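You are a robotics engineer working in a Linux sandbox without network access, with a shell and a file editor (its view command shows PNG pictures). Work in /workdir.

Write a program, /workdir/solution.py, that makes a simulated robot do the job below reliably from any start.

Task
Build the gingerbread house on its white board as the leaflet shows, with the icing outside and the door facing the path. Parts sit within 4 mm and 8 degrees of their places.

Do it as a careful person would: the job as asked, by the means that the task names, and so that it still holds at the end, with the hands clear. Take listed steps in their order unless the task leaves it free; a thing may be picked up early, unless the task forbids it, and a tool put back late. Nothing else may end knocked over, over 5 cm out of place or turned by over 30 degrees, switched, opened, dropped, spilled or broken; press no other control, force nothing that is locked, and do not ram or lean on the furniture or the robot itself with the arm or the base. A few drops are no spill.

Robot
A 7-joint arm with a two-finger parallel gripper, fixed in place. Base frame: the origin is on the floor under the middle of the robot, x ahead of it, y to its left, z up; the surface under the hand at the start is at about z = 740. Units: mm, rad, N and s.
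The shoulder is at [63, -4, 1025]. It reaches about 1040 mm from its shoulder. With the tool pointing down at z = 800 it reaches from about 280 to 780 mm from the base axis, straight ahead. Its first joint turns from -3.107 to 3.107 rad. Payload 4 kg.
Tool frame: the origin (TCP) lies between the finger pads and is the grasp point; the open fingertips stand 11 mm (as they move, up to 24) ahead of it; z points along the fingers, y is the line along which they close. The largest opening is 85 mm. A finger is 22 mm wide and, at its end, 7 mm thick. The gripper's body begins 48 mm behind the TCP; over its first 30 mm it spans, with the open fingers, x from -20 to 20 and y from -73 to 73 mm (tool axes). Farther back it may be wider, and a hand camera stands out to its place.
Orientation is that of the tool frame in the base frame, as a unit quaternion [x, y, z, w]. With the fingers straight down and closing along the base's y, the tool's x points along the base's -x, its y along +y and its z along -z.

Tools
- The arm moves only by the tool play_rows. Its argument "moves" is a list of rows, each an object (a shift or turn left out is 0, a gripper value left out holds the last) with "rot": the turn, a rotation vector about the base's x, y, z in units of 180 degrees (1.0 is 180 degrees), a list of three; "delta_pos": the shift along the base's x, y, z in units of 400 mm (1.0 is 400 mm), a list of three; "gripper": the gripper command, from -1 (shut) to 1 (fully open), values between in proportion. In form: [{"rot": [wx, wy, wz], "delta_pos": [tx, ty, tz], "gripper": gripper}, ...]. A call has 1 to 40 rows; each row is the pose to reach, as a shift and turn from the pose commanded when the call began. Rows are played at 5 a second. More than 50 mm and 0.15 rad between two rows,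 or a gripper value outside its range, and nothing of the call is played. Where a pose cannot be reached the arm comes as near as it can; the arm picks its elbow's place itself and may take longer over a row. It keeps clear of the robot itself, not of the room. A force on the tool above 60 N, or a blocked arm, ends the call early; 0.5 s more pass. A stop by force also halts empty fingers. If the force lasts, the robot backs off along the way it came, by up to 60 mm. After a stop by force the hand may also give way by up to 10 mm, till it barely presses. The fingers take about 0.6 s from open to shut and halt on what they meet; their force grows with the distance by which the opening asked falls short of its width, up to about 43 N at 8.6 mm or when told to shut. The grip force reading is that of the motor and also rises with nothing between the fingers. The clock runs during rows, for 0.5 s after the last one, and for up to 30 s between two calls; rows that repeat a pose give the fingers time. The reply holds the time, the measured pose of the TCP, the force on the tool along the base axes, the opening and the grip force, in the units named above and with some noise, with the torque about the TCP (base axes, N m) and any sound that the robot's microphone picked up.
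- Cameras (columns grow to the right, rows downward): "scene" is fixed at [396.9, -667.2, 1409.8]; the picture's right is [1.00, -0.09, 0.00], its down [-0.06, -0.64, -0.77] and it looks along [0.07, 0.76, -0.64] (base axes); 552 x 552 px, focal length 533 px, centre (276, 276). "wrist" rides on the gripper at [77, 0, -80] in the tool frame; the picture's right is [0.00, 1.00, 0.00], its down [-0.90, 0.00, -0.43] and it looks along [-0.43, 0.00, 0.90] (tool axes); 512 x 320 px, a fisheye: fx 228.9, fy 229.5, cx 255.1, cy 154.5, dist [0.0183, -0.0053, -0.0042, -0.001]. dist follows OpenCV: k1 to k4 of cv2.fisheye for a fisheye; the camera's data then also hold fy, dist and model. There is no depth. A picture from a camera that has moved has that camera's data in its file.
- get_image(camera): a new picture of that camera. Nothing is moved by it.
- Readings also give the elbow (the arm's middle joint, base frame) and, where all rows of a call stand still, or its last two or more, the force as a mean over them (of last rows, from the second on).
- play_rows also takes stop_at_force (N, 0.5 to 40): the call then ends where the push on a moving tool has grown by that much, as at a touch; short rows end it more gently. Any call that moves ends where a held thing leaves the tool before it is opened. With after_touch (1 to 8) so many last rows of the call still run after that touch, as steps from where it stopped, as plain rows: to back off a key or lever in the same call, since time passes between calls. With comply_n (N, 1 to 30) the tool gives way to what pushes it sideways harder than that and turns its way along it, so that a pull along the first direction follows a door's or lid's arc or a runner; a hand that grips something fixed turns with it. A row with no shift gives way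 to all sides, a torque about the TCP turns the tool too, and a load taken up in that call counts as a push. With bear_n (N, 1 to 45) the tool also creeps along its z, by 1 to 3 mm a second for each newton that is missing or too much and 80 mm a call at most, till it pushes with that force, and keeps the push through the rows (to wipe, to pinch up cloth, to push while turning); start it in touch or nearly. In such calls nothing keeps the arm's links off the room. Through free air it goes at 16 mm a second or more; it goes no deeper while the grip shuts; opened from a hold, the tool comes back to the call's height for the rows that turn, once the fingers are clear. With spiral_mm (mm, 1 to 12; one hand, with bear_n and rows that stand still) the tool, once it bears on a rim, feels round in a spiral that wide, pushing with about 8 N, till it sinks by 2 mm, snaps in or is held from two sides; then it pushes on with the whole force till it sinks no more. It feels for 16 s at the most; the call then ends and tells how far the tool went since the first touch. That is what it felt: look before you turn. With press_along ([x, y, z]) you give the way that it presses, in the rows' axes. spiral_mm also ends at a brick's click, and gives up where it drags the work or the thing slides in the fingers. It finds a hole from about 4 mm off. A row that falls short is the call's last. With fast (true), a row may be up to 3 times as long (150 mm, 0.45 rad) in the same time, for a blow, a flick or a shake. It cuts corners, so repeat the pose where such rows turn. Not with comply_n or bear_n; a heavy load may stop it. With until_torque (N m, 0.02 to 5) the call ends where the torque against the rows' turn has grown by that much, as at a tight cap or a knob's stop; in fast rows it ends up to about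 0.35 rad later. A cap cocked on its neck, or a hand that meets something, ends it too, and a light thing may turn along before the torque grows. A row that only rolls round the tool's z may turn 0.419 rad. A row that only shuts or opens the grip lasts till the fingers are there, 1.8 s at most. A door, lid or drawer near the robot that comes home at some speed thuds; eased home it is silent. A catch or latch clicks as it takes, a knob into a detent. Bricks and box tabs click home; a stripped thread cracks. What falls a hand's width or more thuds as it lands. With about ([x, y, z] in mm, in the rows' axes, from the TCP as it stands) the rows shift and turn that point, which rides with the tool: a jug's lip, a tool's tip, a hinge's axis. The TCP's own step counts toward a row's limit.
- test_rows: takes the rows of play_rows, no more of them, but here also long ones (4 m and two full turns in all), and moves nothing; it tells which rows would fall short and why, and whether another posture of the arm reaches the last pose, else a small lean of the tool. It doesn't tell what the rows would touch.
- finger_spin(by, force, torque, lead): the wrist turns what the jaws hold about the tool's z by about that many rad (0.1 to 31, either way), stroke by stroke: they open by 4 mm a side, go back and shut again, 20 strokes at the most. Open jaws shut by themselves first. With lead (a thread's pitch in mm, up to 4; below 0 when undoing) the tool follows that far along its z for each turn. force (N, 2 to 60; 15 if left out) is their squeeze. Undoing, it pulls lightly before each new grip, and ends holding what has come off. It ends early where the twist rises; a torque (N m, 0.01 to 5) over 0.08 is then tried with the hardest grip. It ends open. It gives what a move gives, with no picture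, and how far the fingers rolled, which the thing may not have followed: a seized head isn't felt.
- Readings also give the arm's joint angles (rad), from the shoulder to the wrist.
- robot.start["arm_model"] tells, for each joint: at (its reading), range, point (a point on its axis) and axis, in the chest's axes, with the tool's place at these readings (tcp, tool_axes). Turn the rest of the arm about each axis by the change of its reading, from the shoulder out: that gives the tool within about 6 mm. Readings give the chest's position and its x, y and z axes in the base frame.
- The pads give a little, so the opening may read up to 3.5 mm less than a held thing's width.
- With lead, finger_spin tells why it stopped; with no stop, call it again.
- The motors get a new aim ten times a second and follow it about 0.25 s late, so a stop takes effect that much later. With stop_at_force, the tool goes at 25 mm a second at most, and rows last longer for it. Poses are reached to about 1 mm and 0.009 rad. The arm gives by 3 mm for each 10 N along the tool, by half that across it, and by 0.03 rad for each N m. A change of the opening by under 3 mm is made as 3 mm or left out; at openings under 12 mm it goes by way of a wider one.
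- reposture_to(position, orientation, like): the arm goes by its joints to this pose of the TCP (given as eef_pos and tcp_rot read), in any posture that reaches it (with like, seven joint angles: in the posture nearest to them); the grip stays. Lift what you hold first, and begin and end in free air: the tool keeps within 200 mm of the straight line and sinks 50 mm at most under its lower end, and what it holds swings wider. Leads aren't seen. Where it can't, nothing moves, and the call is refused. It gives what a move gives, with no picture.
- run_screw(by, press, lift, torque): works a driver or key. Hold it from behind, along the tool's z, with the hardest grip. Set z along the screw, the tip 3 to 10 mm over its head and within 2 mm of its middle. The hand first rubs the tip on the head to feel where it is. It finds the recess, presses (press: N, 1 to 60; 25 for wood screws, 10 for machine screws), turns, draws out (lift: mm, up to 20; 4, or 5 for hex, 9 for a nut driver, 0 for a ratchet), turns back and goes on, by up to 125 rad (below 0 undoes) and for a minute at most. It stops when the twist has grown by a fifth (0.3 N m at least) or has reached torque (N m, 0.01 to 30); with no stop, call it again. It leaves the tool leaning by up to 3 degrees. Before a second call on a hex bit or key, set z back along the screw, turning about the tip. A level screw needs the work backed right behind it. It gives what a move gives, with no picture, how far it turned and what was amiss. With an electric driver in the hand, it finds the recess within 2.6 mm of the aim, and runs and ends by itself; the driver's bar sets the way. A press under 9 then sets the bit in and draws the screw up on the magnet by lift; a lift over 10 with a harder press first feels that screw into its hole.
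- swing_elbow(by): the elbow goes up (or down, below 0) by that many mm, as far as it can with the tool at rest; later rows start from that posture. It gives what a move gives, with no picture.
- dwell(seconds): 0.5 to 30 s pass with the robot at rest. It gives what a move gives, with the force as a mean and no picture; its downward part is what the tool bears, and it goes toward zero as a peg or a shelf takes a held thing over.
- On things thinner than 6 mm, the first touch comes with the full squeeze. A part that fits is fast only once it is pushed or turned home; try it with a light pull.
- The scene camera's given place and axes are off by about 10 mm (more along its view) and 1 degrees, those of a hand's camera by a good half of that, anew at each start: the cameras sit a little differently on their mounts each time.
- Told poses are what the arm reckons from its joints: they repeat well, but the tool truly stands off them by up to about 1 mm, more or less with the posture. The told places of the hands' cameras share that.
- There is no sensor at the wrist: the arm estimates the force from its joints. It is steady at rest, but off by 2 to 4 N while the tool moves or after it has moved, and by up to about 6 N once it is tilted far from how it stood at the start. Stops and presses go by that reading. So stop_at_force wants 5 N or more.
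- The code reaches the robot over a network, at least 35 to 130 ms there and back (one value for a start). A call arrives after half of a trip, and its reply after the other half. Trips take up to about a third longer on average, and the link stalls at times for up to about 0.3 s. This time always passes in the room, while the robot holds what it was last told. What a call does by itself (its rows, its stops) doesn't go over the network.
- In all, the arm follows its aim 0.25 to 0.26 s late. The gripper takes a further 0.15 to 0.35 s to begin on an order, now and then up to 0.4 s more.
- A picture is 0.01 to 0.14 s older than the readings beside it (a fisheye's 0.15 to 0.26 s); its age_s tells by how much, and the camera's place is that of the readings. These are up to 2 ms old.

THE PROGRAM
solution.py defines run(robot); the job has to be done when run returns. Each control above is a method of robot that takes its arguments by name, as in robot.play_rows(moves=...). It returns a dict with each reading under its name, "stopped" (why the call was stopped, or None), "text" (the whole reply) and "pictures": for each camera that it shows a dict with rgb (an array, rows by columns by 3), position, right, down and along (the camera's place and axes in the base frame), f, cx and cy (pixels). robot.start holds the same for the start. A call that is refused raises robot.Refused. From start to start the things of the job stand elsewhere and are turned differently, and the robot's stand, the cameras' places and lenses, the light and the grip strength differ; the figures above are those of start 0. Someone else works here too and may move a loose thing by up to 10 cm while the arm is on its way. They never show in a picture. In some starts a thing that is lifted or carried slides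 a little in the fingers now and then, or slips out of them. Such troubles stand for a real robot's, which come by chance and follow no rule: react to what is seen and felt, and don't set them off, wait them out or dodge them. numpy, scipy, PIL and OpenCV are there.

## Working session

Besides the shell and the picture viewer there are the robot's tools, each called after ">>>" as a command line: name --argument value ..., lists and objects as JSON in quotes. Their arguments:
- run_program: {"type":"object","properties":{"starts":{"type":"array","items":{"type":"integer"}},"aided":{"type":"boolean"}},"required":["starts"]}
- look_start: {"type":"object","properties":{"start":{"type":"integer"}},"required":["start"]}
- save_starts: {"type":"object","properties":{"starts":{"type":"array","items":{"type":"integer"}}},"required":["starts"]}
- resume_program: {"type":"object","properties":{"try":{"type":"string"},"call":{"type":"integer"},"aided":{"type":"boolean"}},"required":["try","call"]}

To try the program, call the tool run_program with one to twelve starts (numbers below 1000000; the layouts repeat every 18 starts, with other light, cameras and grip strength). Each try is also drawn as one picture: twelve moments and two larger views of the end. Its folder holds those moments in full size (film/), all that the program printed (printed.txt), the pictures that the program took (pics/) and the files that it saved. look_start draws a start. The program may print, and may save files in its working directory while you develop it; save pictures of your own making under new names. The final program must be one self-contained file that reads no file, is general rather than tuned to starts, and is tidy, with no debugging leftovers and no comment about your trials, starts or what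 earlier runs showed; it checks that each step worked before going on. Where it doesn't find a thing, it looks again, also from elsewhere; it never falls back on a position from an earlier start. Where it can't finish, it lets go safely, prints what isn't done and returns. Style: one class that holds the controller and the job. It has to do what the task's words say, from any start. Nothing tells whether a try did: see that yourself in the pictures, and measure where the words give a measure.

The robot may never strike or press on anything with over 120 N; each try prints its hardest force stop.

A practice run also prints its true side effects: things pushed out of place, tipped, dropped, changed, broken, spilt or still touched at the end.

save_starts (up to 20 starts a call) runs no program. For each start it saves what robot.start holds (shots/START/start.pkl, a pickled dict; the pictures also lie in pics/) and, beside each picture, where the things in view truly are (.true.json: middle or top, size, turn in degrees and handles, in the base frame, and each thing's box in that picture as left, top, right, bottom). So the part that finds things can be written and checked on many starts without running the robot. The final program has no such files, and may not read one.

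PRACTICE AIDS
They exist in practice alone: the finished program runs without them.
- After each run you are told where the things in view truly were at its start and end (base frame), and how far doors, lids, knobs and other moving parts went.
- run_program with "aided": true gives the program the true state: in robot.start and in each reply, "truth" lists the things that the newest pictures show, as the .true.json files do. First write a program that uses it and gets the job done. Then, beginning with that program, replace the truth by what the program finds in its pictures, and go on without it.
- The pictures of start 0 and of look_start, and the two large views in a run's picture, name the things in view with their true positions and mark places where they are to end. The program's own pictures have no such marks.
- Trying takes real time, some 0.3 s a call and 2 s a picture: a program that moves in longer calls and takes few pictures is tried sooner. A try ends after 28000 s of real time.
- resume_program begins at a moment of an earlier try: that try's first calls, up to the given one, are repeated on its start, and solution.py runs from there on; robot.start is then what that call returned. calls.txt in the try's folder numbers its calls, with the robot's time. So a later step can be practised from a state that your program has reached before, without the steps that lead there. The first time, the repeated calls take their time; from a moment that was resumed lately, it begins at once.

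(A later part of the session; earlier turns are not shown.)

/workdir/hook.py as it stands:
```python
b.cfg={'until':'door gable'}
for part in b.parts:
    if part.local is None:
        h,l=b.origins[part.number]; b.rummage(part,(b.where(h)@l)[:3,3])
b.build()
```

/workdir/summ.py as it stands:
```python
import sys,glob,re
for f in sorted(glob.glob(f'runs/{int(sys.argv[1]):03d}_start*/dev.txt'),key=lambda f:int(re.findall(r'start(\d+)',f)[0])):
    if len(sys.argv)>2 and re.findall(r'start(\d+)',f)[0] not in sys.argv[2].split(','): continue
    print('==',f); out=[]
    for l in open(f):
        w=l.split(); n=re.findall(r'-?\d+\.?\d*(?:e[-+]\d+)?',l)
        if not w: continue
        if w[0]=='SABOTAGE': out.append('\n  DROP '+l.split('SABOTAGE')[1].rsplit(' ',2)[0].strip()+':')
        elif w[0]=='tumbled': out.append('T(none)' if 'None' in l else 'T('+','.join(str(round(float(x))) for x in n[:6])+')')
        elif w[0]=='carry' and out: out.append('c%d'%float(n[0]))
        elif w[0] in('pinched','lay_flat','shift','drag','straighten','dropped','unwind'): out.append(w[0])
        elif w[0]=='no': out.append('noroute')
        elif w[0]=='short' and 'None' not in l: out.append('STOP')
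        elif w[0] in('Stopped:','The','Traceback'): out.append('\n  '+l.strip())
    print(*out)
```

```bash
cd /workdir && grep -v "^   side\|iced\|choose.*False\|track\|^#" runs/056_start11/dev.txt | cut -c1-150 | head -40
```

```text
   tumbled window gable [598.71 418.03 766.04  18.13  -0.35 -94.9 ] 2.16 0.90 [598.71 418.03 766.04  18.13  -0.35 -94.9 ]
   carry window gable 89.98 [   0.     11.47  100.38 -180.     15.     90.  ] [440.44  87.23 759.43  -0.01  -0.1  -75.19]
   gripped window gable 76.80 25.40 [ 0.31 -0.26 -0.07 -0.34 -0.16  0.05]
   entry window gable [ 0.44  1.16 14.2   0.92 -0.28 -0.37]
   sunk window gable [-0.93 -0.2  -1.16 -0.06  0.34  0.11] [0.  1.5 0. ]
   present window gable 0.97 0.98 [-0.17 -0.18 -0.16 -0.05  0.11 -0.04]
   carry wall 1.13 [ -0.   0.  62. 180.   0. 180.] [ 478.52  149.84  759.61   -0.03   -0.03 -165.29]
   gripped wall 6.80 25.20 [-0.08 -0.48 -0.44  0.36  0.14 -0.01]
   entry wall [ 0.39  0.15 14.72  0.13 -0.39 -0.01]
   short stopped in row 8: the force on the tool changed by as much as was asked; the commanded pose now lies on the row's line, as far along as the t
   sunk wall [-0.04 -0.11  6.31 -0.09 -0.06 -0.16] [-0.3  0.1  0.7]
   sunk wall [ 0.2   0.34 -0.46  0.11 -0.06  0.15] [-3.   1.   2.5]
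   present wall 0.98 0.93 [-0.04  0.03 -0.05 -0.13  0.    0.12]
   shift rack [514.75 412.72 755.65   0.01  -0.11 -94.91] [514.75 392.72 755.65   0.01  -0.11 -94.91] door gable 0.18
   gripped door gable 6.80 25.80 [-0.21 -0.32 -1.21  0.08 -0.23  0.23]
   relax [0.9 1.6 4.7] [ 2.09 -0.6   1.46 -0.08  0.44 -0.46]
   present door gable 0.91 0.47 [ 0.39  0.09 -0.08  0.08  0.03  0.52]
   carry wall 29.44 [ 35.08  -0.    68.82 180.    10.    -0.  ] [504.71  50.3  759.86   0.12   0.06  14.8 ]
   gripped wall 6.80 25.70 [ 0.3  -0.35 -0.23 -0.03  0.07  0.04]
   entry wall [ 0.03  0.11 12.62 -0.11 -0.61  0.05]
   sunk wall [-0.02  0.24  0.36  0.11 -0.08 -0.03] [-0.9 -0.2  3.2]
   present wall 0.89 0.83 [-0.14  0.14 -0.01  0.23  0.01  0.11]
   carry door gable 3.50 [ -0.   0. 102. 180.   0. 180.] [543.69 113.41 759.89   0.1   -0.15 104.77]
   gripped door gable 6.80 25.40 [ 1.31 -0.37 -0.87 -0.11 -0.11  0.03]
   entry door gable [ 0.5   0.43 14.02  0.1  -0.42  0.32]
   sunk door gable [-0.17 -0.6   0.26 -0.08  0.06  0.32] [-0.3  0.1  1.8]
   present door gable 0.84 0.81 [-0.06 -0.02 -0.06  0.03 -0.04  0.14]
Stopped: enough.
Not done: tree, tree, roof, roof, chimney, stick, stick.
```

```bash
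cd /workdir && rm -f hook.py && cp ginger.py old/ginger_v18.py && echo '{"kinds":["window gable","door gable","wall"],"side":45,"until":"door gable"}' > sabotage.json
```

```text
(no output)
```

>>> run_program --starts '[1,3,5,16,2,13]'

```text
start 1: the program ran to its end; ended at 135 s after 47 calls; force stops 0; side effects: none; picture: runs/057_start1/film.png
truly, at the start (base frame, mm): slotted house board middle [508.0, 170.0, 750.0], turned 103.0 degrees; gingerbread window gable middle [663.0, 454.0, 807.0], turned -84.0 degrees; gingerbread door gable middle [603.0, 448.0, 807.0], turned -84.0 degrees; gingerbread wall middle [544.0, 441.0, 783.0], turned -84.0 degrees; gingerbread roof middle [584.0, -200.0, 768.0], turned 86.0 degrees; gingerbread fir tree middle [420.0, 471.0, 784.0], turned -84.0 degrees; peppermint stick middle [669.0, -60.0, 781.0], turned -87.0 degrees; gingerbread wall middle [484.0, 435.0, 783.0], turned -84.0 degrees; gingerbread roof middle [439.0, -169.0, 768.0], turned -165.0 degrees; gingerbread fir tree middle [429.0, 387.0, 784.0], turned -84.0 degrees; peppermint stick middle [675.0, -180.0, 781.0], turned -87.0 degrees; gingerbread chimney middle [815.0, -86.0, 767.0], turned -42.0 degrees; roof rack middle [547.0, -127.0, 748.0], turned -87.0 degrees
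truly, at the end (base frame, mm): slotted house board middle [508.0, 170.0, 750.0], turned 103.0 degrees; gingerbread window gable middle [630.0, 456.0, 816.0], turned -84.0 degrees; gingerbread door gable middle [603.0, 448.0, 807.0], turned -84.0 degrees; gingerbread wall middle [544.0, 441.0, 783.0], turned -84.0 degrees; gingerbread roof middle [584.0, -200.0, 768.0], turned 86.0 degrees; gingerbread fir tree middle [420.0, 471.0, 784.0], turned -84.0 degrees; peppermint stick middle [669.0, -60.0, 781.0], turned -87.0 degrees; gingerbread wall middle [484.0, 435.0, 783.0], turned -84.0 degrees; gingerbread roof middle [439.0, -169.0, 768.0], turned -165.0 degrees; gingerbread fir tree middle [429.0, 387.0, 784.0], turned -84.0 degrees; peppermint stick middle [675.0, -180.0, 781.0], turned -87.0 degrees; gingerbread chimney middle [815.0, -86.0, 767.0], turned -42.0 degrees; wall rack middle [544.0, 441.0, 748.0], turned -84.0 degrees
Stopped: the arm can't take the window gable to its place. Not done: window gable, door gable, wall, wall, tree, tree, roof, roof, chimney, stick, stick.

start 3: the program ran to its end; ended at 511 s after 263 calls; force stops 0; side effects: none; picture: runs/057_start3/film.png
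truly, at the start (base frame, mm): slotted house board middle [647.0, 104.0, 750.0], turned 93.0 degrees; gingerbread window gable middle [719.0, 418.0, 807.0], turned -83.0 degrees; gingerbread door gable middle [659.0, 411.0, 807.0], turned -83.0 degrees; gingerbread wall middle [600.0, 403.0, 783.0], turned -83.0 degrees; gingerbread roof middle [627.0, -164.0, 768.0], turned -95.0 degrees; gingerbread fir tree middle [475.0, 430.0, 784.0], turned -83.0 degrees; peppermint stick middle [717.0, -111.0, 781.0], turned -95.0 degrees; gingerbread wall middle [540.0, 395.0, 783.0], turned -83.0 degrees; gingerbread roof middle [476.0, -152.0, 768.0], turned 150.0 degrees; gingerbread fir tree middle [486.0, 346.0, 784.0], turned -83.0 degrees; peppermint stick middle [707.0, -231.0, 781.0], turned -95.0 degrees; gingerbread chimney middle [784.0, -106.0, 767.0], turned -81.0 degrees; roof rack middle [587.0, -161.0, 748.0], turned -95.0 degrees
truly, at the end (base frame, mm): slotted house board middle [647.0, 104.0, 750.0], turned 93.0 degrees; gingerbread window gable middle [576.0, 100.0, 811.0], turned -88.0 degrees; gingerbread door gable middle [683.0, 106.0, 811.0], turned 93.0 degrees; gingerbread wall middle [632.0, 51.0, 787.0], turned 3.0 degrees; gingerbread roof middle [627.0, -164.0, 768.0], turned -95.0 degrees; gingerbread fir tree middle [475.0, 429.0, 784.0], turned -83.0 degrees; peppermint stick middle [717.0, -111.0, 781.0], turned -95.0 degrees; gingerbread wall middle [627.0, 154.0, 787.0], turned -177.0 degrees; gingerbread roof middle [476.0, -152.0, 768.0], turned 150.0 degrees; gingerbread fir tree middle [486.0, 346.0, 784.0], turned -83.0 degrees; peppermint stick middle [707.0, -231.0, 781.0], turned -95.0 degrees; gingerbread chimney middle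 [784.0, -106.0, 767.0], turned -81.0 degrees; leaflet middle [959.0, 0.0, 873.0], turned -77.0 degrees; roof rack middle [587.0, -161.0, 748.0], turned -95.0 degrees; wall rack middle [600.0, 403.0, 748.0], turned -83.0 degrees
Stopped: enough. Not done: tree, tree, roof, roof, chimney, stick, stick.

start 5: the program ran to its end; ended at 617 s after 347 calls; force stops 0; side effects: none; picture: runs/057_start5/film.png
truly, at the start (base frame, mm): slotted house board middle [640.0, 149.0, 750.0], turned 33.0 degrees; gingerbread window gable middle [729.0, 480.0, 807.0], turned -76.0 degrees; gingerbread door gable middle [671.0, 466.0, 807.0], turned -76.0 degrees; gingerbread wall middle [612.0, 451.0, 783.0], turned -76.0 degrees; gingerbread roof middle [645.0, -132.0, 768.0], turned -88.0 degrees; gingerbread fir tree middle [486.0, 463.0, 784.0], turned -76.0 degrees; peppermint stick middle [728.0, -69.0, 781.0], turned -88.0 degrees; gingerbread wall middle [554.0, 437.0, 783.0], turned -76.0 degrees; gingerbread roof middle [494.0, -180.0, 768.0], turned -63.0 degrees; gingerbread fir tree middle [506.0, 381.0, 784.0], turned -76.0 degrees; peppermint stick middle [732.0, -189.0, 781.0], turned -88.0 degrees; gingerbread chimney middle [805.0, -61.0, 767.0], turned 159.0 degrees; roof rack middle [605.0, -133.0, 748.0], turned -88.0 degrees
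truly, at the end (base frame, mm): slotted house board middle [640.0, 149.0, 750.0], turned 33.0 degrees; gingerbread window gable middle [601.0, 209.0, 811.0], turned -147.0 degrees; gingerbread door gable middle [660.0, 119.0, 811.0], turned 33.0 degrees; gingerbread wall middle [587.0, 136.0, 787.0], turned -57.0 degrees; gingerbread roof middle [645.0, -132.0, 768.0], turned -88.0 degrees; gingerbread fir tree middle [462.0, 482.0, 784.0], turned -93.0 degrees; peppermint stick middle [728.0, -69.0, 781.0], turned -88.0 degrees; gingerbread wall middle [673.0, 192.0, 787.0], turned 123.0 degrees; gingerbread roof middle [494.0, -180.0, 768.0], turned -63.0 degrees; gingerbread fir tree middle [457.0, 398.0, 784.0], turned -93.0 degrees; peppermint stick middle [732.0, -189.0, 781.0], turned -88.0 degrees; gingerbread chimney middle [805.0, -61.0, 767.0], turned 159.0 degrees; leaflet middle [943.0, 218.0, 873.0], turned -96.0 degrees; roof rack middle [605.0, -133.0, 748.0], turned -88.0 degrees; wall rack middle [579.0, 434.0, 748.0], turned -93.0 degrees
Stopped: enough. Not done: tree, tree, roof, roof, chimney, stick, stick.

start 16: the program ran to its end; ended at 1817 s after 771 calls; force stops 0; side effects: none; picture: runs/057_start16/film.png
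truly, at the start (base frame, mm): slotted house board middle [636.0, -6.0, 750.0], turned -165.0 degrees; gingerbread window gable middle [732.0, 344.0, 807.0], turned -80.0 degrees; gingerbread door gable middle [672.0, 334.0, 807.0], turned -80.0 degrees; gingerbread wall middle [613.0, 324.0, 783.0], turned -80.0 degrees; gingerbread roof middle [648.0, -261.0, 768.0], turned -79.0 degrees; gingerbread fir tree middle [488.0, 345.0, 784.0], turned -80.0 degrees; peppermint stick middle [721.0, -186.0, 781.0], turned -79.0 degrees; gingerbread wall middle [554.0, 314.0, 783.0], turned -80.0 degrees; gingerbread roof middle [526.0, -369.0, 768.0], turned -31.0 degrees; gingerbread fir tree middle [502.0, 262.0, 784.0], turned -80.0 degrees; peppermint stick middle [743.0, -304.0, 781.0], turned -79.0 degrees; gingerbread chimney middle [822.0, -210.0, 767.0], turned 117.0 degrees; wall rack middle [613.0, 324.0, 748.0], turned -80.0 degrees
truly, at the end (base frame, mm): slotted house board middle [636.0, -6.0, 750.0], turned -165.0 degrees; gingerbread window gable middle [655.0, -75.0, 811.0], turned 15.0 degrees; gingerbread door gable middle [533.0, 477.0, 743.0], turned -134.0 degrees; gingerbread wall middle [582.0, -10.0, 796.0], turned -75.0 degrees; gingerbread roof middle [648.0, -261.0, 768.0], turned -79.0 degrees; gingerbread fir tree middle [458.0, 346.0, 784.0], turned -89.0 degrees; peppermint stick middle [721.0, -186.0, 781.0], turned -79.0 degrees; gingerbread wall middle [690.0, -10.0, 787.0], turned 105.0 degrees; gingerbread roof middle [526.0, -369.0, 768.0], turned -31.0 degrees; gingerbread fir tree middle [460.0, 262.0, 784.0], turned -89.0 degrees; peppermint stick middle [743.0, -304.0, 781.0], turned -79.0 degrees; gingerbread chimney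 middle [822.0, -210.0, 767.0], turned 117.0 degrees; wall rack middle [579.0, 306.0, 748.0], turned -89.0 degrees
/workdir/ginger.py:1565: UserWarning: Gimbal lock detected. Setting third angle to zero since it is not possible to uniquely determine all angles.
  self.say("carry", part, grasp.price, grasp.tool, self.where(holder) @ seat)
Stopped: the door gable doesn't get to its place. Not done: door gable, tree, tree, roof, roof, chimney, stick, stick.

start 2: the program ran to its end; ended at 515 s after 265 calls; force stops 0; side effects: none; picture: runs/057_start2/film.png
truly, at the start (base frame, mm): slotted house board middle [604.0, 119.0, 750.0], turned -74.0 degrees; gingerbread window gable middle [613.0, 439.0, 807.0], turned -76.0 degrees; gingerbread door gable middle [555.0, 425.0, 807.0], turned -76.0 degrees; gingerbread wall middle [497.0, 410.0, 783.0], turned -76.0 degrees; gingerbread roof middle [552.0, -197.0, 768.0], turned 78.0 degrees; gingerbread fir tree middle [370.0, 422.0, 784.0], turned -76.0 degrees; peppermint stick middle [642.0, -143.0, 781.0], turned -88.0 degrees; gingerbread wall middle [439.0, 396.0, 783.0], turned -76.0 degrees; gingerbread roof middle [374.0, -163.0, 768.0], turned -103.0 degrees; gingerbread fir tree middle [391.0, 341.0, 784.0], turned -76.0 degrees; peppermint stick middle [646.0, -263.0, 781.0], turned -88.0 degrees; gingerbread chimney middle [706.0, -93.0, 767.0], turned -179.0 degrees; wall rack middle [497.0, 410.0, 748.0], turned -76.0 degrees
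truly, at the end (base frame, mm): slotted house board middle [604.0, 119.0, 750.0], turned -74.0 degrees; gingerbread window gable middle [673.0, 138.0, 811.0], turned 106.0 degrees; gingerbread door gable middle [569.0, 110.0, 811.0], turned -74.0 degrees; gingerbread wall middle [635.0, 74.0, 787.0], turned 16.0 degrees; gingerbread roof middle [552.0, -197.0, 768.0], turned 78.0 degrees; gingerbread fir tree middle [370.0, 422.0, 784.0], turned -76.0 degrees; peppermint stick middle [642.0, -143.0, 781.0], turned -88.0 degrees; gingerbread wall middle [608.0, 173.0, 787.0], turned -164.0 degrees; gingerbread roof middle [374.0, -163.0, 768.0], turned -103.0 degrees; gingerbread fir tree middle [391.0, 341.0, 784.0], turned -76.0 degrees; peppermint stick middle [646.0, -263.0, 781.0], turned -88.0 degrees; gingerbread chimney middle [706.0, -93.0, 767.0], turned -179.0 degrees; leaflet middle [859.0, 131.0, 873.0], turned -90.0 degrees; wall rack middle [497.0, 410.0, 748.0], turned -76.0 degrees; roof rack middle [519.0, -207.0, 748.0], turned -88.0 degrees
Stopped: enough. Not done: tree, tree, roof, roof, chimney, stick, stick.

start 13: the program ran to its end; ended at 180 s after 84 calls; force stops 0; side effects: none; picture: runs/057_start13/film.png
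truly, at the start (base frame, mm): slotted house board middle [586.0, 123.0, 750.0], turned -9.0 degrees; gingerbread window gable middle [594.0, 368.0, 807.0], turned -88.0 degrees; gingerbread door gable middle [534.0, 366.0, 807.0], turned -88.0 degrees; gingerbread wall middle [474.0, 364.0, 783.0], turned -88.0 degrees; gingerbread roof middle [561.0, -144.0, 768.0], turned -98.0 degrees; gingerbread fir tree middle [353.0, 402.0, 784.0], turned -88.0 degrees; peppermint stick middle [653.0, -95.0, 781.0], turned -98.0 degrees; gingerbread wall middle [414.0, 362.0, 783.0], turned -88.0 degrees; gingerbread roof middle [420.0, -112.0, 768.0], turned 6.0 degrees; gingerbread fir tree middle [356.0, 318.0, 784.0], turned -88.0 degrees; peppermint stick middle [637.0, -214.0, 781.0], turned -98.0 degrees; gingerbread chimney middle [766.0, -171.0, 767.0], turned 125.0 degrees; roof rack middle [521.0, -139.0, 748.0], turned -98.0 degrees; wall rack middle [474.0, 364.0, 748.0], turned -88.0 degrees
truly, at the end (base frame, mm): slotted house board middle [586.0, 123.0, 750.0], turned -9.0 degrees; gingerbread window gable middle [568.0, 363.0, 802.0], turned -88.0 degrees; gingerbread door gable middle [526.0, 366.0, 807.0], turned -88.0 degrees; gingerbread wall middle [474.0, 364.0, 783.0], turned -88.0 degrees; gingerbread roof middle [561.0, -144.0, 768.0], turned -98.0 degrees; gingerbread fir tree middle [353.0, 402.0, 784.0], turned -88.0 degrees; peppermint stick middle [653.0, -95.0, 781.0], turned -98.0 degrees; gingerbread wall middle [414.0, 362.0, 783.0], turned -88.0 degrees; gingerbread roof middle [420.0, -112.0, 768.0], turned 6.0 degrees; gingerbread fir tree middle [356.0, 318.0, 784.0], turned -88.0 degrees; peppermint stick middle [637.0,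 -214.0, 781.0], turned -98.0 degrees; gingerbread chimney middle [766.0, -171.0, 767.0], turned 125.0 degrees; wall rack middle [474.0, 364.0, 748.0], turned -88.0 degrees
Stopped: the window gable doesn't get to its place. Not done: window gable, door gable, wall, wall, tree, tree, roof, roof, chimney, stick, stick.
```

```bash
cd /workdir && python summ.py 57 | cut -c1-330
```

```text
== runs/057_start1/dev.txt

  DROP window gable: dropped T(629,455,765,0,0,-84) 
  Stopped: the arm can't take the window gable to its place.
== runs/057_start2/dev.txt

  DROP window gable: dropped T(586,438,766,0,0,-76) c11 c1 
  DROP wall: dropped T(450,391,766,0,0,-77) c1 STOP c29 
  DROP wall: dropped T(466,397,765,0,0,-76) c3 c0 
  DROP door gable: dropped c0 
  Stopped: enough.
== runs/057_start3/dev.txt

  DROP window gable: dropped T(706,431,765,0,0,-83) c45 c1 
  DROP wall: dropped T(517,393,765,0,0,-83) c1 c28 
  DROP wall: dropped c28 c22 
  DROP door gable: dropped T(673,438,765,1,0,-83) c31 
  Stopped: enough.
== runs/057_start5/dev.txt
shift c45 
  DROP window gable: dropped T(756,413,743,-90,-2,-100) c95 c79 STOP STOP STOP STOP STOP c3 
  DROP wall: dropped c3 c27 
  DROP wall: dropped c27 c16 
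  DROP door gable: dropped T(619,401,766,0,0,-92) c11 STOP 
  Stopped: enough.
== runs/057_start13/dev.txt

  DROP window gable: dropped c2 STOP c2 STOP c2 c2 c2 c2 c2 
  Stopped: the window gable doesn't get to its place.
== runs/057_start16/dev.txt
shift c17 
  DROP window gable: dropped c16 straighten c3 
  DROP wall: dropped c3 STOP c3 STOP c3 dropped T(511,309,760,-89,0,-89) drag T(511,302,760,-90,0,-89) drag T(511,302,760,-89,0,-89) drag T(511,302,760,-89,0,-89) drag T(511,302,760,-90,0,-89) drag T(511,301,760,-90,0,-89) drag T(511,251,760,-90,1,-89) drag T(510,204,757,-90,15,-87) c96 c16 straighten c27 
  DROP wall: dropped c27 c1 
  DROP door gable: dropped T(650,316,760,-90,1,-92) c78 T(649,315,761,-90,0,-92) c78 STOP c72 STOP c71 STOP c72 c72 c72 STOP 
  Stopped: the door gable doesn't get to its place.
```

```bash
cd /workdir && grep -v "^   side\|iced" runs/057_start13/dev.txt | sed -n '/SABOT/,$p' | cut -c1-140 | head -48; python dbg.py 57 13 12,14,15,16
```

```text
   SABOTAGE window gable 15.39 52.84
#11 c30 t=74 put wrist real=88 q=[ 0.5  1.  -0.4  0.6  0.3  1.6  0.9]
   dropped window gable
#12 c33 t=81 recover wrist real=94 q=[ 0.8  0.9 -0.4  0.7  0.6  1.6  1.3]
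   choose window gable [0.22 0.2  0.15 0.35 0.33 0.24 0.24] False [-2.24  1.07  6.08 -8.62  1.63 -0.09]
   track rack 0.68 0.79 [ 0.36 -0.21 -1.24 -0.11  0.01  0.16]
   choose window gable [0.22 0.22 0.15 0.33 0.28 0.16 0.27] False [-2.79  1.13  6.21 -8.47  1.82  0.08]
   choose door gable [0.77] False [-0.13  0.2  -0.09  0.02  0.01  0.71]
   choose wall [0.69] False [ 0.17  0.22 -0.11  0.01  0.08  0.05]
   choose wall [0.67] False [ 0.04 -0.18  0.14 -0.47  0.08  0.04]
   choose tree [0.63] False [-0.09 -0.16 -0.08  0.    0.04 -0.  ]
   choose tree [nan] False [ 0.32  0.06  0.09  0.17  0.01 -0.02]
   present window gable 0.32 0.73 [-1.92  0.48 -0.13 -2.45 -0.45 -0.69]
   carry window gable 2.26 [ -0.   0. 102. 180.   0. 180.] [597.45 193.06 759.98  -0.2    0.01 170.54]
#14 c36 t=86 approach wrist real=102 q=[ 0.5  1.  -0.4  0.8  0.3  1.4  0.9]
   choose window gable [0.15 0.15 0.03 0.23 0.19 0.15 0.16] False [-0.85 -0.25 -0.74 -8.33 -1.67  0.21]
   choose tree [nan] False [ 0.06  0.09 -0.03 -0.05  0.    0.  ]
   track rack 0.55 0.79 [-0.62 -0.06  0.96  0.06 -0.01 -0.15]
   choose window gable [0.15 0.15 0.03 0.23 0.19 0.15 0.16] False [-0.85 -0.25 -0.74 -8.33 -1.67  0.21]
   short stopped in row 4: the force on the tool changed by as much as was asked; the commanded pose now lies on the row's line, as far alon
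#15 c41 t=93 find wrist real=110 q=[ 0.7  0.8 -0.4  0.9  0.3  1.5  0.6]
   search rack 0.62 0.74 [474.26 363.85 754.16  -0.09  -0.01 -88.33]
   choose window gable [0.16 0.24 0.18 0.34 0.2  0.15 0.22] False [-3.3   1.16  5.94 -8.63  2.76 -0.26]
   track rack 0.62 0.77 [ 0.31 -0.01 -0.57 -0.07 -0.01  0.21]
   carry window gable 2.26 [ -0.   0. 102. 180.   0. 180.] [597.45 193.06 759.98  -0.2    0.01 170.54]
#16 c43 t=98 approach wrist real=118 q=[ 0.5  1.  -0.4  0.8  0.3  1.4  0.8]
   choose window gable [0.15 0.2  0.03 0.22 0.2  0.16 0.16] False [ 0.11  0.15  0.45 -8.09 -2.49  0.24]
   choose tree [nan] False [-0.13  0.1  -0.06 -0.11 -0.02 -0.  ]
   track rack 0.53 0.80 [-0.27  0.18  0.65  0.06 -0.04 -0.29]
   choose window gable [0.15 0.2  0.03 0.22 0.2  0.16 0.16] False [ 0.11  0.15  0.45 -8.09 -2.49  0.24]
   short stopped in row 3: the force on the tool changed by as much as was asked; the commanded pose now lies on the row's line, as far alon
#17 c48 t=105 find wrist real=126 q=[ 0.7  0.8 -0.4  0.9  0.3  1.5  0.6]
   search rack 0.49 0.60 [474.73 364.25 755.56  -0.01   0.03 -88.32]
   choose window gable [0.05 0.05 0.12 0.04 0.05 0.06 0.04] False [-0.27  0.01 -0.68  7.06 -1.77 -0.07]
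   choose door gable [0.18 0.21 0.12 0.17 0.26 0.14 0.18] False [ 6.57 -0.28  6.18  2.64 -3.67  0.11]
   track rack 0.50 0.62 [-0.08  0.27  0.66  0.02  0.09  0.3 ]
#18 c50 t=111 find wrist real=133 q=[ 0.2  0.8 -0.3  0.7  0.2  1.7  0.9]
   search rack 0.36 0.66 [476.71 354.54 753.82   0.01   0.03 -93.86]
   choose door gable [0.47 0.47 0.56 0.12 0.48 0.44 0.48] False [-1.06  0.65 -3.15  5.84 -0.29  0.21]
   track rack 0.54 0.73 [-2.22 -1.07 -1.42  0.09  0.1   0.6 ]
   carry window gable 2.26 [ -0.   0. 102. 180.   0. 180.] [597.45 193.06 759.98  -0.2    0.01 170.54]
#19 c52 t=117 approach wrist real=142 q=[ 0.5  1.  -0.3  0.8  0.3  1.4  0.9]
   choose window gable [0.09 0.1  0.08 0.09 0.19 0.16 0.16] False [ 4.59  0.15  3.76 -0.64 -2.34 -0.09]
   choose door gable [0.17 0.23 0.45 0.16 0.23 0.1  0.18] True [ 1.36 -0.18 -1.15  9.32 -0.15  0.39]
   choose tree [nan] False [-0.06  0.04 -0.03 -0.   -0.01  0.  ]
   track rack 0.49 0.82 [ 1.89  1.    1.56  0.08 -0.07 -0.37]
#20 c54 t=121 find wrist real=146 q=[ 0.7  0.8 -0.4  1.   0.3  1.5  0.8]
   search rack 0.54 0.68 [474.34 363.71 754.74  -0.07  -0.02 -88.44]
```

View /workdir/v/a.png

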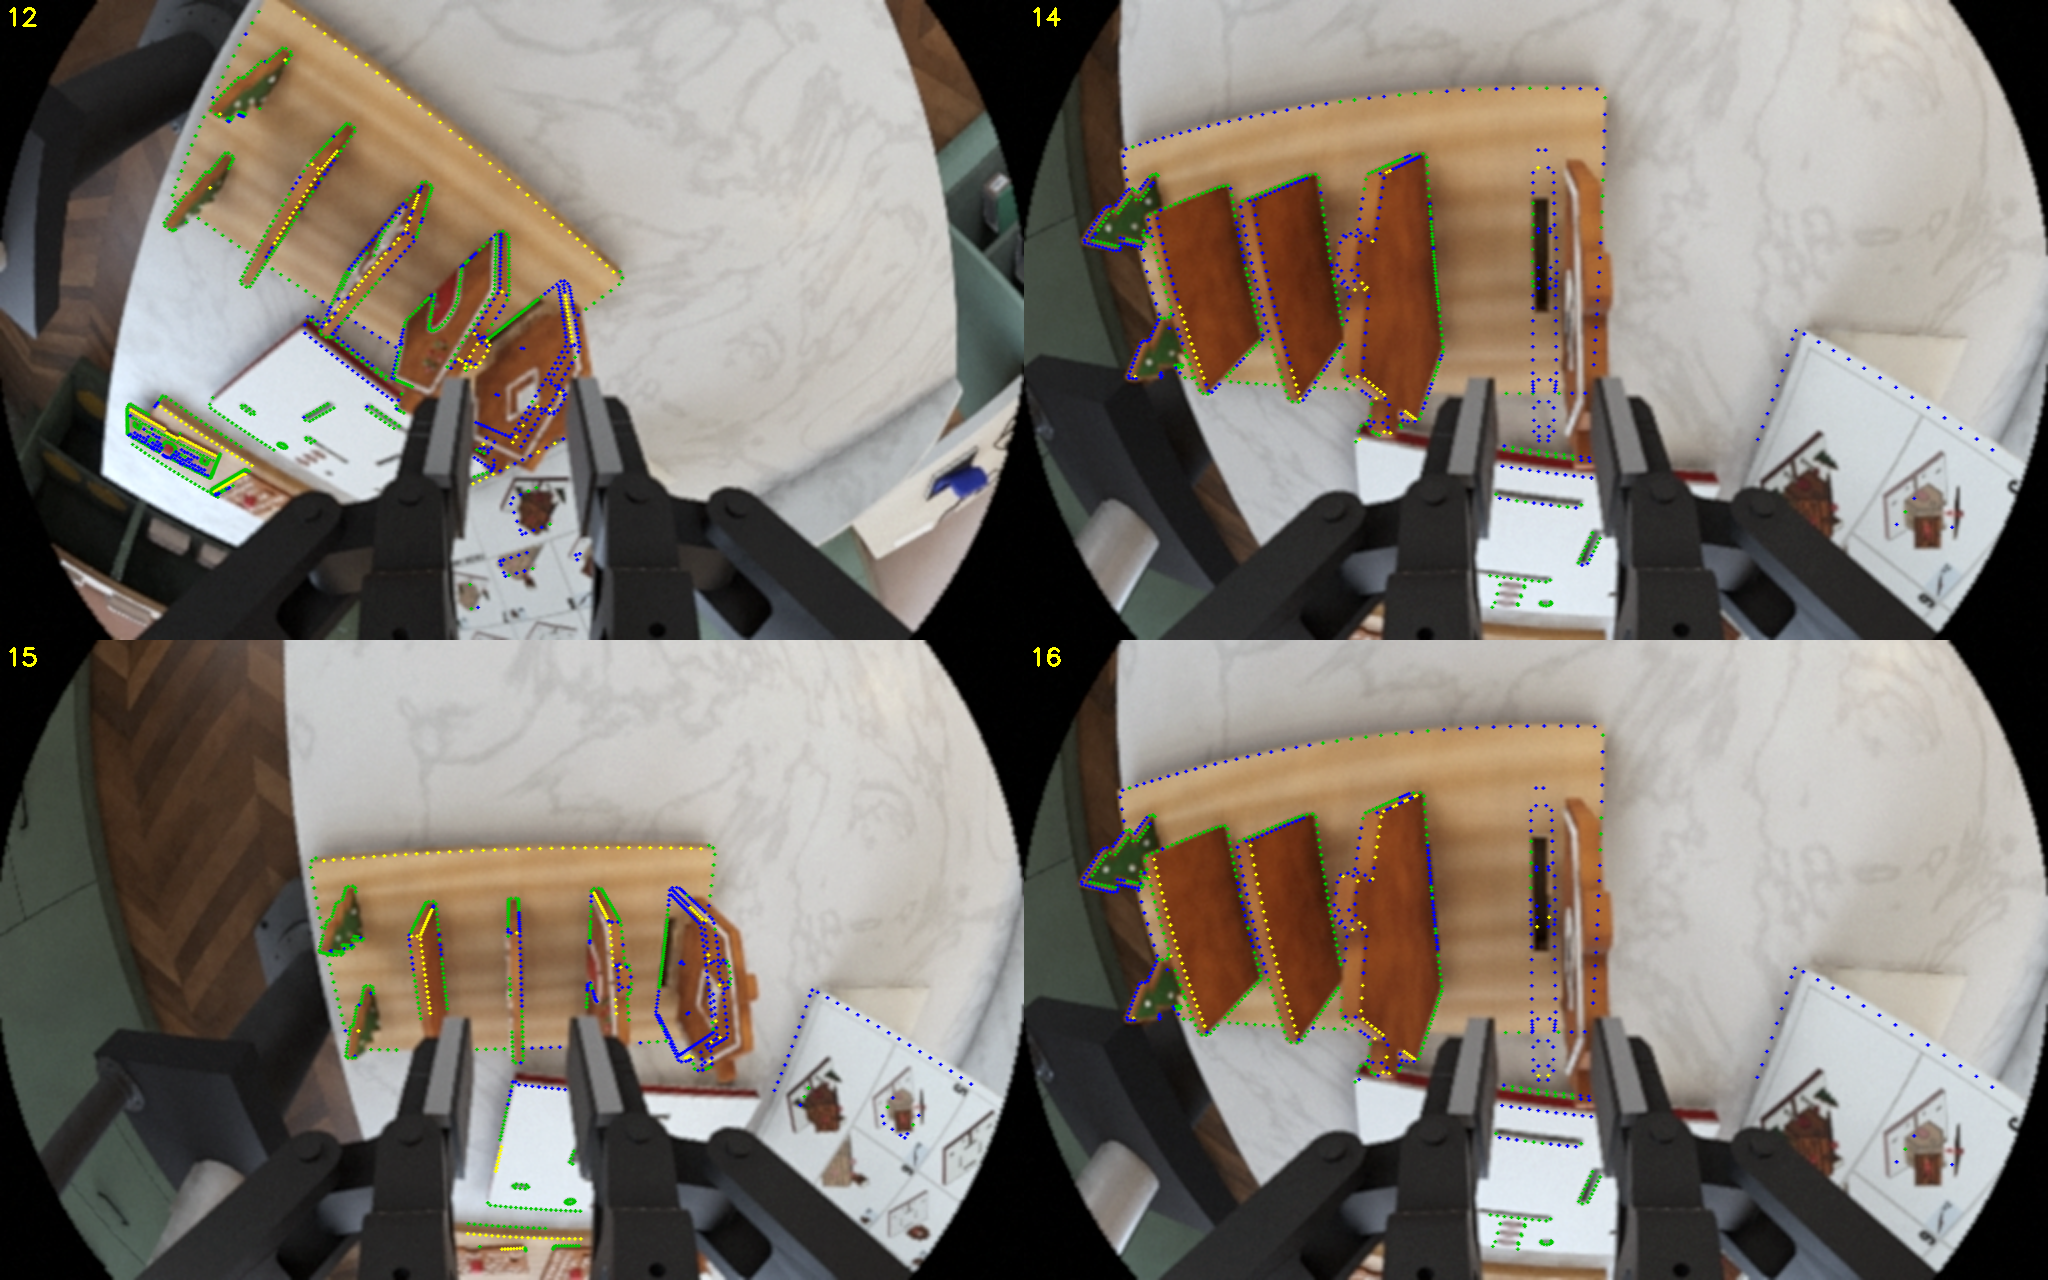

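```bash
cd /workdir && python - <<'EOF'
import glob,re,collections,numpy as np
S=collections.defaultdict(list)
for f in sorted(glob.glob('runs/0[3-5]*/dev.txt')):
    tag=None; L=open(f).read().split('\n')
    for i,l in enumerate(L):
        if l.startswith('#'): tag=l.split()[3]
        m=re.match(r'\s+present ([a-z ]+) ([\d.]+) ([\d.]+)',l)
        if m:
            nxt=next((x for x in L[i+1:] if x.startswith('#')),'# . . end').split()[3]
            S[m[1].split()[-1],tag].append((float(m[2]),float(m[3]),f[5:-8],nxt))
for k,v in sorted(S.items()):
    a=np.array([x[:2] for x in v]); ok=a.sum(1)>1
    print(k,len(v),'accepted',ok.sum(),'lowest accepted:',[x[:3] for x in sorted(x for x in v if x[0]+x[1]>1)[:5]],'| best rejected',[x[:2] for x in sorted((x for x in v if x[0]+x[1]<=1),key=lambda x:-x[0]-x[1])[:3]])
EOF
```

```text
('chimney', 'release') 16 accepted 16 lowest accepted: [(0.72, 0.99, '032_start61'), (0.74, 0.99, '032_start54'), (0.82, 0.92, '032_start57'), (0.82, 0.98, '032_start60'), (0.84, 0.97, '032_start58')] | best rejected []
('gable', 'find') 7 accepted 0 lowest accepted: [] | best rejected [(0.19, 0.5), (0.08, 0.43), (0.02, 0.38)]
('gable', 'recover') 43 accepted 10 lowest accepted: [(0.32, 0.73, '057_start13'), (0.39, 0.83, '051_start16'), (0.45, 0.61, '057_start16'), (0.54, 0.74, '038_start8'), (0.6, 0.91, '051_start8')] | best rejected [(0.47, 0.49), (0.46, 0.49), (0.3, 0.65)]
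('gable', 'release') 126 accepted 126 lowest accepted: [(0.57, 0.69, '032_start61'), (0.58, 0.67, '049_start10'), (0.6, 0.71, '035_start0'), (0.6, 0.79, '051_start14'), (0.62, 0.88, '032_start54')] | best rejected []
('roof', 'find') 15 accepted 0 lowest accepted: [] | best rejected [(0.24, 0.71), (0.17, 0.62), (0.31, 0.45)]
('roof', 'recover') 24 accepted 1 lowest accepted: [(0.91, 0.86, '045_start89')] | best rejected [(0.35, 0.52), (0.28, 0.51), (0.29, 0.5)]
('roof', 'release') 69 accepted 69 lowest accepted: [(0.71, 0.87, '035_start1'), (0.74, 0.86, '038_start11'), (0.75, 0.87, '036_start11'), (0.76, 0.89, '032_start57'), (0.76, 0.9, '032_start51')] | best rejected []
('stick', 'recover') 1 accepted 1 lowest accepted: [(1.0, 0.75, '032_start52')] | best rejected []
('stick', 'release') 31 accepted 31 lowest accepted: [(0.55, 0.9, '032_start57'), (0.57, 0.92, '032_start50'), (0.58, 0.91, '032_start55'), (0.59, 0.86, '032_start53'), (0.61, 0.87, '038_start11')] | best rejected []
('tree', 'recover') 3 accepted 2 lowest accepted: [(0.69, 0.55, '052_start33'), (0.97, 0.73, '032_start56')] | best rejected [(0.27, 0.39)]
('tree', 'release') 33 accepted 31 lowest accepted: [(0.67, 0.86, '038_start11'), (0.74, 0.83, '032_start52'), (0.78, 0.43, '032_start57'), (0.81, 0.85, '032_start58'), (0.83, 0.59, '038_start11')] | best rejected [(0.25, 0.58), (0.3, 0.39)]
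('wall', 'recover') 34 accepted 17 lowest accepted: [(0.4, 0.61, '057_start16'), (0.45, 0.59, '057_start16'), (0.63, 0.81, '032_start50'), (0.69, 0.79, '057_start5'), (0.7, 0.75, '057_start3')] | best rejected [(0.47, 0.44), (0.23, 0.64), (0.16, 0.66)]
('wall', 'release') 122 accepted 122 lowest accepted: [(0.6, 0.9, '045_start89'), (0.65, 0.96, '032_start58'), (0.68, 0.86, '045_start89'), (0.68, 0.87, '057_start16'), (0.72, 0.86, '035_start2')] | best rejected []
```

```bash
cd /workdir && grep -v "^   side\|iced\|choose.*False\|track\|approach\|search" runs/057_start16/dev.txt | sed -n '/SABOT/,$p' | cut -c1-132 | sed 's/ real=.*//; s/stopped in row.*/STOP/' | awk '{printf "%s%s", (substr($0,1,1)=="#"?" ":"\n"), (substr($0,1,1)=="#"?$1 $2 ":" $4:$0)}' | head -120
```

```text
   SABOTAGE window gable 22.73 70.14 #18c50:put
   dropped window gable #19c53:recover
   present window gable 0.45 0.61 [ 0.14 -0.63 -0.06 -0.81  0.05  0.29]
   carry window gable 16.50 [  2.08  -0.   101.82 180.    10.    -0.  ] [652.69 -75.05 760.25   0.02   0.05  15.09] #22c59:reach
   gripped window gable 6.60 43.30 [ 1.13 -0.29 -0.63 -0.16 -0.14  0.55] #23c61:grip #24c63:take #30c73:put
   entry window gable [-0.95  0.35 14.43 -0.18 -0.36 -0.25]
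   sunk window gable [ 0.49  0.29 -0.47 -0.08  0.1   0.04] [0.7 0.5 1.6] #32c79:release
   choose window gable [0.39 0.44 0.15 0.14 0.44 0.83 0.48] True [20.09  0.42  7.47  0.32 -8.53  0.42]
   present window gable 0.99 0.94 [20.06  0.5   7.45  0.38 -8.53  0.44]
   straighten window gable [20.09  0.42  7.47  0.32 -8.53  0.42] 0.13 #35c86:reach
   gripped window gable 6.60 43.30 [-0.45 -0.04  0.46 -0.04 -0.02  0.15] #36c88:grip
   sunk window gable [-0.2  -0.19 -0.72  0.07 -0.08  0.19] [-1.2  1.   0.8] #37c93:release
   present window gable 0.98 0.97 [ 0.17  0.11 -0.07  0.07  0.01  0.04]
   carry wall 3.46 [ -0.   0.  62. 180.   0. 180.] [688.54  -9.92 760.18   0.24  -0.12 105.17] #41c102:reach
   gripped wall 6.60 43.20 [-0.47 -0.1   0.26  0.22 -0.03  0.06] #42c104:grip #43c106:take
   SABOTAGE wall 10.28 56.91 #45c113:put
   dropped wall #46c116:recover
   choose wall [0.17 0.48 0.27 0.27 0.22] True [ 7.87 -1.99 -6.92  1.44 -1.58 -1.12]
   present wall 0.45 0.59 [-0.2   0.04 -0.02  2.25 -0.05 -0.23]
   carry wall 3.45 [ -0.   0.  62. 180.   0. 180.] [688.54  -9.92 760.18   0.24  -0.12 105.17]
   short STOP #49c124:find
   carry wall 3.44 [ -0.   0.  62. 180.   0. 180.] [688.54  -9.92 760.18   0.24  -0.12 105.17]
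   short STOP #52c133:find
   carry wall 3.45 [ -0.   0.  62. 180.   0. 180.] [688.54  -9.92 760.18   0.24  -0.12 105.17] #55c140:reach
   gripped wall 0.00 35.00 [ 0.27 -0.1   0.53 -0.2   0.07 -0.23] #56c142:grip
   dropped wall #57c145:recover
   present wall 0.16 0.66 [ 0.   -0.24  0.    0.31 -0.   -0.01] #59c149:rummage #60c152:rummage
   tumbled wall [510.73 309.38 759.85 -89.36   0.06 -89.04] 2.03 0.90 [510.73 309.38 759.85 -89.36   0.06 -89.04]
   drag wall [510.73 309.38 759.85 -89.36   0.06 -89.04] [537.22 219.82 760.39] [537.22 309.82 787.64 180.     0.   -15.  ]
   short None [-0.8  0.9  0.6] [ 0.37 -0.07 -9.45 -0.27 -0.31  0.07]
   slid [-0.8  0.9  0.6] [-0.32  0.02  9.45  0.27  0.31 -0.07] #62c161:rummage #63c164:rummage
   tumbled wall [510.88 302.42 760.39 -89.76   0.26 -89.  ] 2.01 0.91 [510.88 302.42 760.39 -89.76   0.26 -89.  ]
   drag wall [510.88 302.42 760.39 -89.76   0.26 -89.  ] [537.22 219.82 760.39] [537.38 302.88 788.   180.     0.   -15.  ]
   short None [0.2 0.3 0.8] [ 0.12 -0.81 -9.33 -0.   -0.   -0.29]
   slid [0.2 0.3 0.8] [-0.13  0.81  9.33  0.    0.    0.29] #65c174:rummage #66c177:rummage
   tumbled wall [510.84 302.28 760.36 -89.45   0.39 -88.94] 2.01 0.91 [510.84 302.28 760.36 -89.45   0.39 -88.94]
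   drag wall [510.84 302.28 760.36 -89.45   0.39 -88.94] [537.22 219.82 760.39] [537.33 302.77 788.11 180.     0.   -15.  ]
   short None [0.4 1.  0.4] [  0.68   0.05 -10.59   0.34  -0.04  -0.06]
   slid [0.4 1.  0.4] [-0.67  0.01 10.59 -0.34  0.04  0.06] #68c187:rummage #69c190:rummage
   tumbled wall [510.99 302.05 760.2  -89.41   0.3  -88.89] 2.03 0.92 [510.99 302.05 760.2  -89.41   0.3  -88.89]
   drag wall [510.99 302.05 760.2  -89.41   0.3  -88.89] [537.22 219.82 760.39] [537.48 302.56 787.97 180.     0.   -15.  ]
   short None [0.1 1.7 0.3] [  0.08   0.22 -11.53   0.1   -0.13  -0.06]
   slid [0.1 1.7 0.3] [-0.06 -0.2  11.53 -0.1   0.13  0.06] #71c200:rummage #72c203:rummage
   tumbled wall [510.85 302.34 760.4  -89.59   0.29 -88.95] 2.02 0.92 [510.85 302.34 760.4  -89.59   0.29 -88.95]
   drag wall [510.85 302.34 760.4  -89.59   0.29 -88.95] [537.35 212.83 760.84] [537.35 302.83 788.09 180.     0.   -15.  ]
   short None [ 0.1 -0.1  0.7] [ -0.44  -0.45 -13.41  -0.08   0.24   0.3 ]
   slid [ 0.1 -0.1  0.7] [ 0.38  0.43 13.41  0.08 -0.24 -0.3 ] #74c213:rummage #75c216:rummage
   tumbled wall [510.83 300.52 760.37 -89.7    0.36 -88.62] 2.04 0.92 [510.83 300.52 760.37 -89.7    0.36 -88.62]
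   drag wall [510.83 300.52 760.37 -89.7    0.36 -88.62] [537.35 212.83 760.84] [537.32 301.15 788.01 180.     0.   -15.  ]
   slid [-1.3 -0.3  2.8] [ 0.57  0.54  4.96 -0.16 -0.33 -0.05] #77c226:rummage #78c229:rummage
   tumbled wall [510.97 251.26 759.76 -90.32   0.54 -89.15] 1.96 0.86 [510.97 251.26 759.76 -90.32   0.54 -89.15]
   drag wall [510.97 251.26 759.76 -90.32   0.54 -89.15] [537.35 212.83 760.84] [537.47 251.65 787.11 180.     0.   -15.  ]
   slid [1.4 1.1 2.8] [ 0.03 -0.92  4.03  0.47  0.05  0.17] #80c239:rummage #81c242:rummage
   tumbled wall [510.31 203.81 756.54 -89.62  14.73 -87.46] 1.92 0.89 [510.31 203.81 756.54 -89.62  14.73 -87.46]
   carry wall 96.89 [   3.15  -15.8    26.5    90.      0.   -134.73] [637.53  31.47 809.34 -45.   -90.     0.  ] #87c252:reach
   gripped wall 69.60 44.30 [ 0.78 -0.39 -0.16 -0.26 -0.08 -0.12] #89c255:grip #90c257:take #96c268:put
   entry wall [13.14  0.23  0.34  0.17  0.13  0.16]
   relax [-2.2 -1.6  4. ] [ 1.36 -0.26  1.47 -0.12  0.32 -0.11]
   sunk wall [ 1.18 -0.17  0.36 -0.19 -0.06 -0.18] [-1.5 -0.8  0.8] #98c275:release
   carry wall 16.87 [  4.1    0.    61.28 180.   -20.   180.  ] [688.56 -11.51 760.32   0.05   0.02 105.17] #104c288:reach
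   gripped wall 6.60 43.30 [ 0.09 -0.28  0.42  0.37 -0.33 -0.32] #106c291:grip #107c293:take
   choose wall [0.57 0.59 0.59 0.52 0.48 0.17] True [-4.92  0.55 -3.26  0.33  2.45  0.41] #113c304:put
   choose wall [0.59 0.6  0.58 0.37 0.27 0.13 0.61] True [ 1.64  0.44  2.9   0.11 -1.26  0.38]
   entry wall [ 2.23  0.93 16.11 -0.07 -1.05  0.12]
   relax [-1.2  2.3  6.4] [-0.82  0.34  4.04 -0.04  0.57  0.17] #115c309:sink
   choose window gable [0.25 0.22 0.86 0.13 0.28 0.14 0.26] True [ 0.95 -0.03  0.03  5.12  0.03 -0.29]
   sunk wall [ 1.15 -0.73  2.64  0.53 -0.39 -0.2 ] [1.6 1.8 0.8]
   relax [1.5 1.7 6.4] [-2.12  0.74  3.71 -0.18  0.61 -0.38]
   relax [1.7 2.1 5.5] [-0.71  0.49  3.15 -0.5   0.41 -0.27]
   sunk wall [ 0.75 -1.07  2.28 -0.59 -0.41 -0.25] [1.7 2.8 1. ] #117c317:release
   present wall 0.79 0.90 [-0.21 -0.09 -0.06  0.09 -0.01  0.11]
   straighten window gable [ 0.95 -0.03  0.03  5.12  0.03 -0.29] 0.12 #121c326:reach
   gripped window gable 6.60 42.80 [-0.19 -0.48 -0.36  0.23  0.11  0.15] #122c329:grip #123c332:release
   present window gable 0.97 0.87 [ 0.23  0.07 -0.02  0.08 -0.    0.1 ]
   carry wall 27.04 [-35.08   0.    68.82 180.    10.   180.  ] [589.05 -37.21 760.3   -0.22   0.36 -74.85] #127c341:reach
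   gripped wall 6.60 43.50 [-0.57  0.36  0.02  0.03  0.17 -0.24] #128c343:grip #129c345:take
   SABOTAGE wall 20.97 73.65 #131c352:put
   dropped wall #132c355:recover
   present wall 0.40 0.61 [-0.19  0.39 -0.03  1.39 -0.05  0.03]
   carry wall 27.05 [-35.08   0.    68.82 180.    10.   180.  ] [589.05 -37.21 760.3   -0.22   0.36 -74.85] #135c361:reach
   gripped wall 6.60 43.10 [ 0.35  0.14  0.28 -0.19  0.24 -0.05] #136c363:grip #137c365:take
   choose wall [0.23 0.47 0.28 0.46 0.27 0.18 0.24 0.17 0.31 0.23 0.38] True [-2.    0.11 -3.5   0.16 -2.06  0.1 ] #143c375:put
   entry wall [ 0.19  0.82 14.    0.36 -0.1   0.32]
   sunk wall [ 0.18 -0.5  -3.53 -0.12 -0.22 -0.29] [0.4 0.9 0.5] #145c381:release
   present wall 0.68 0.87 [-0.09  0.32 -0.01  0.7  -0.01  0.24]
   carry door gable 1.34 [ -0.   0. 102. 180.   0. 180.] [ 624.99   27.81  760.45    0.03    0.17 -165.01] #149c390:reach
   gripped door gable 6.60 43.30 [-0.6  -0.3   0.67  0.01  0.06 -0.18] #150c392:grip #151c394:take
   SABOTAGE door gable 9.72 57.28 #153c401:put
   dropped door gable #154c404:recover
   present door gable 0.24 0.38 [-0.03 -0.16 -0.03 -0.    0.05 -0.  ] #156c407:recover
   present door gable 0.07 0.36 [ 0.97  0.26  0.01 -0.33  0.14 -0.08] #158c411:rummage #159c414:rummage
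   tumbled door gable [649.66 315.6  760.04 -89.92   0.63 -91.82] 2.12 0.82 [649.66 315.6  760.04 -89.92   0.63 -91.82]
   carry door gable 78.93 [  0.   -13.71  94.97   0.   -60.08 -90.  ] [ 494.24  515.76  743.5   -90.      0.   -135.  ] #165c424:reach #167c428:rummage #168c431:rummage
   tumbled door gable [649.25 315.19 760.9  -90.38   0.24 -91.8 ] 2.17 0.86 [649.25 315.19 760.9  -90.38   0.24 -91.8 ]
   carry door gable 78.93 [ -0.   -13.74  94.86   0.   -59.62 -90.  ] [ 494.24  515.76  743.5   -90.      0.   -135.  ] #174c442:reach
   gripped door gable 75.60 43.70 [ 0.6  -0.54  1.08  0.55 -0.27 -0.37] #176c445:grip #177c447:take #183c457:put
   choose door gable [0.56 0.57 0.57 0.56 0.55 0.57 0.51 0.66 0.83  nan  nan 0.55] True [-0.68 30.3  -2.75  5.88  0.28 -0.11]
   entry door gable [ 0.13 15.95 -3.12  5.25  0.12 -1.13]
   short STOP
   sunk door gable [-1.16 13.08 -0.06 -0.45  0.12  0.09] [1.4 1.6 1.3] #185c463:release
   carry door gable 72.62 [ 0.   -9.84 91.5   0.   89.99 90.  ] [ 624.66   25.18  760.19    0.03   -0.01 -164.89] #189c471:reach
   gripped door gable 75.60 43.30 [ 0.71  0.07 -0.67 -0.24 -0.05 -0.09] #191c474:grip #192c476:take #197c483:find #198c485:find #202c491:find #203c493:find #207c499:find #208c501:find #212c507:find #213c509:find
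   choose door gable [0.4  0.76 0.78 0.77 0.78 0.77 0.78 0.32 0.28 0.28 0.2  0.36] True [ 0.14 21.17  2.29 13.14 -0.16 -0.05] #218c518:put
   entry door gable [  0.44 -14.42  -0.82  -0.33  -0.02   0.18]
   short STOP #220c522:sink
   sunk door gable [ 0.16 -2.85  0.52  0.25 -0.04 -0.09] [-0.9 -0.3  1.5] #222c526:release
   carry door gable 71.98 [-0.   -9.84 91.49  0.   89.91 90.  ] [ 624.08   25.38  759.41   -0.01   -0.02 -163.99] #226c533:reach
   gripped door gable 75.60 40.90 [ 0.26 -1.02 -0.83 -0.27  0.02  0.14] #228c536:grip #229c538:take #234c545:find #235c547:find #239c553:find #240c555:find
   choose door gable [0.36 0.66 0.32 0.19 0.07 0.11 0.37] True [ 0.49 10.   -2.09  7.04 -0.36  0.44] #244c561:find #245c563:find #249c569:find #250c571:find
   choose door gable [0.49 0.56 0.62 0.6  0.62 0.6  0.33 0.29 0.26 0.28 0.22 0.31] True [ 0.87 18.14  2.55  9.64 -0.49  1.31] #255c580:put
   entry door gable [ -0.01 -12.95   0.09   0.43  -0.02   0.19]
   short STOP #257c584:sink
   sunk door gable [ 0.54 -4.26 -0.12 -0.18 -0.04 -0.16] [-1.1  0.   0.4] #259c588:release
   carry door gable 72.25 [ 0.   -9.84 91.48 -0.   89.89 90.  ] [ 624.86   24.93  758.74   -0.     -0.01 -164.37] #263c595:reach
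   gripped door gable 75.60 43.60 [ 0.31  0.2  -0.47  0.12 -0.    0.26] #265c598:grip #266c600:take #271c607:find #272c609:find #276c615:find #277c617:find #281c623:find #282c625:find #286c631:find #287c633:find #292c642:put
   entry door gable [  0.77 -13.89   0.09  -0.14  -0.25   0.18]
   relax [-0.9  1.2  3.3] [ 0.42 -0.32  2.66 -0.08 -0.14 -0.19]
   sunk door gable [-0.11 -1.85  1.39 -0.14  0.19 -0.1 ] [0.1 0.9 0.6] #294c649:release
   carry door gable 72.45 [ 0.   -9.84 91.49 -0.   89.96 90.  ] [ 625.65   25.78  758.59   -0.01   -0.02 -164.64] #298c656:reach
```

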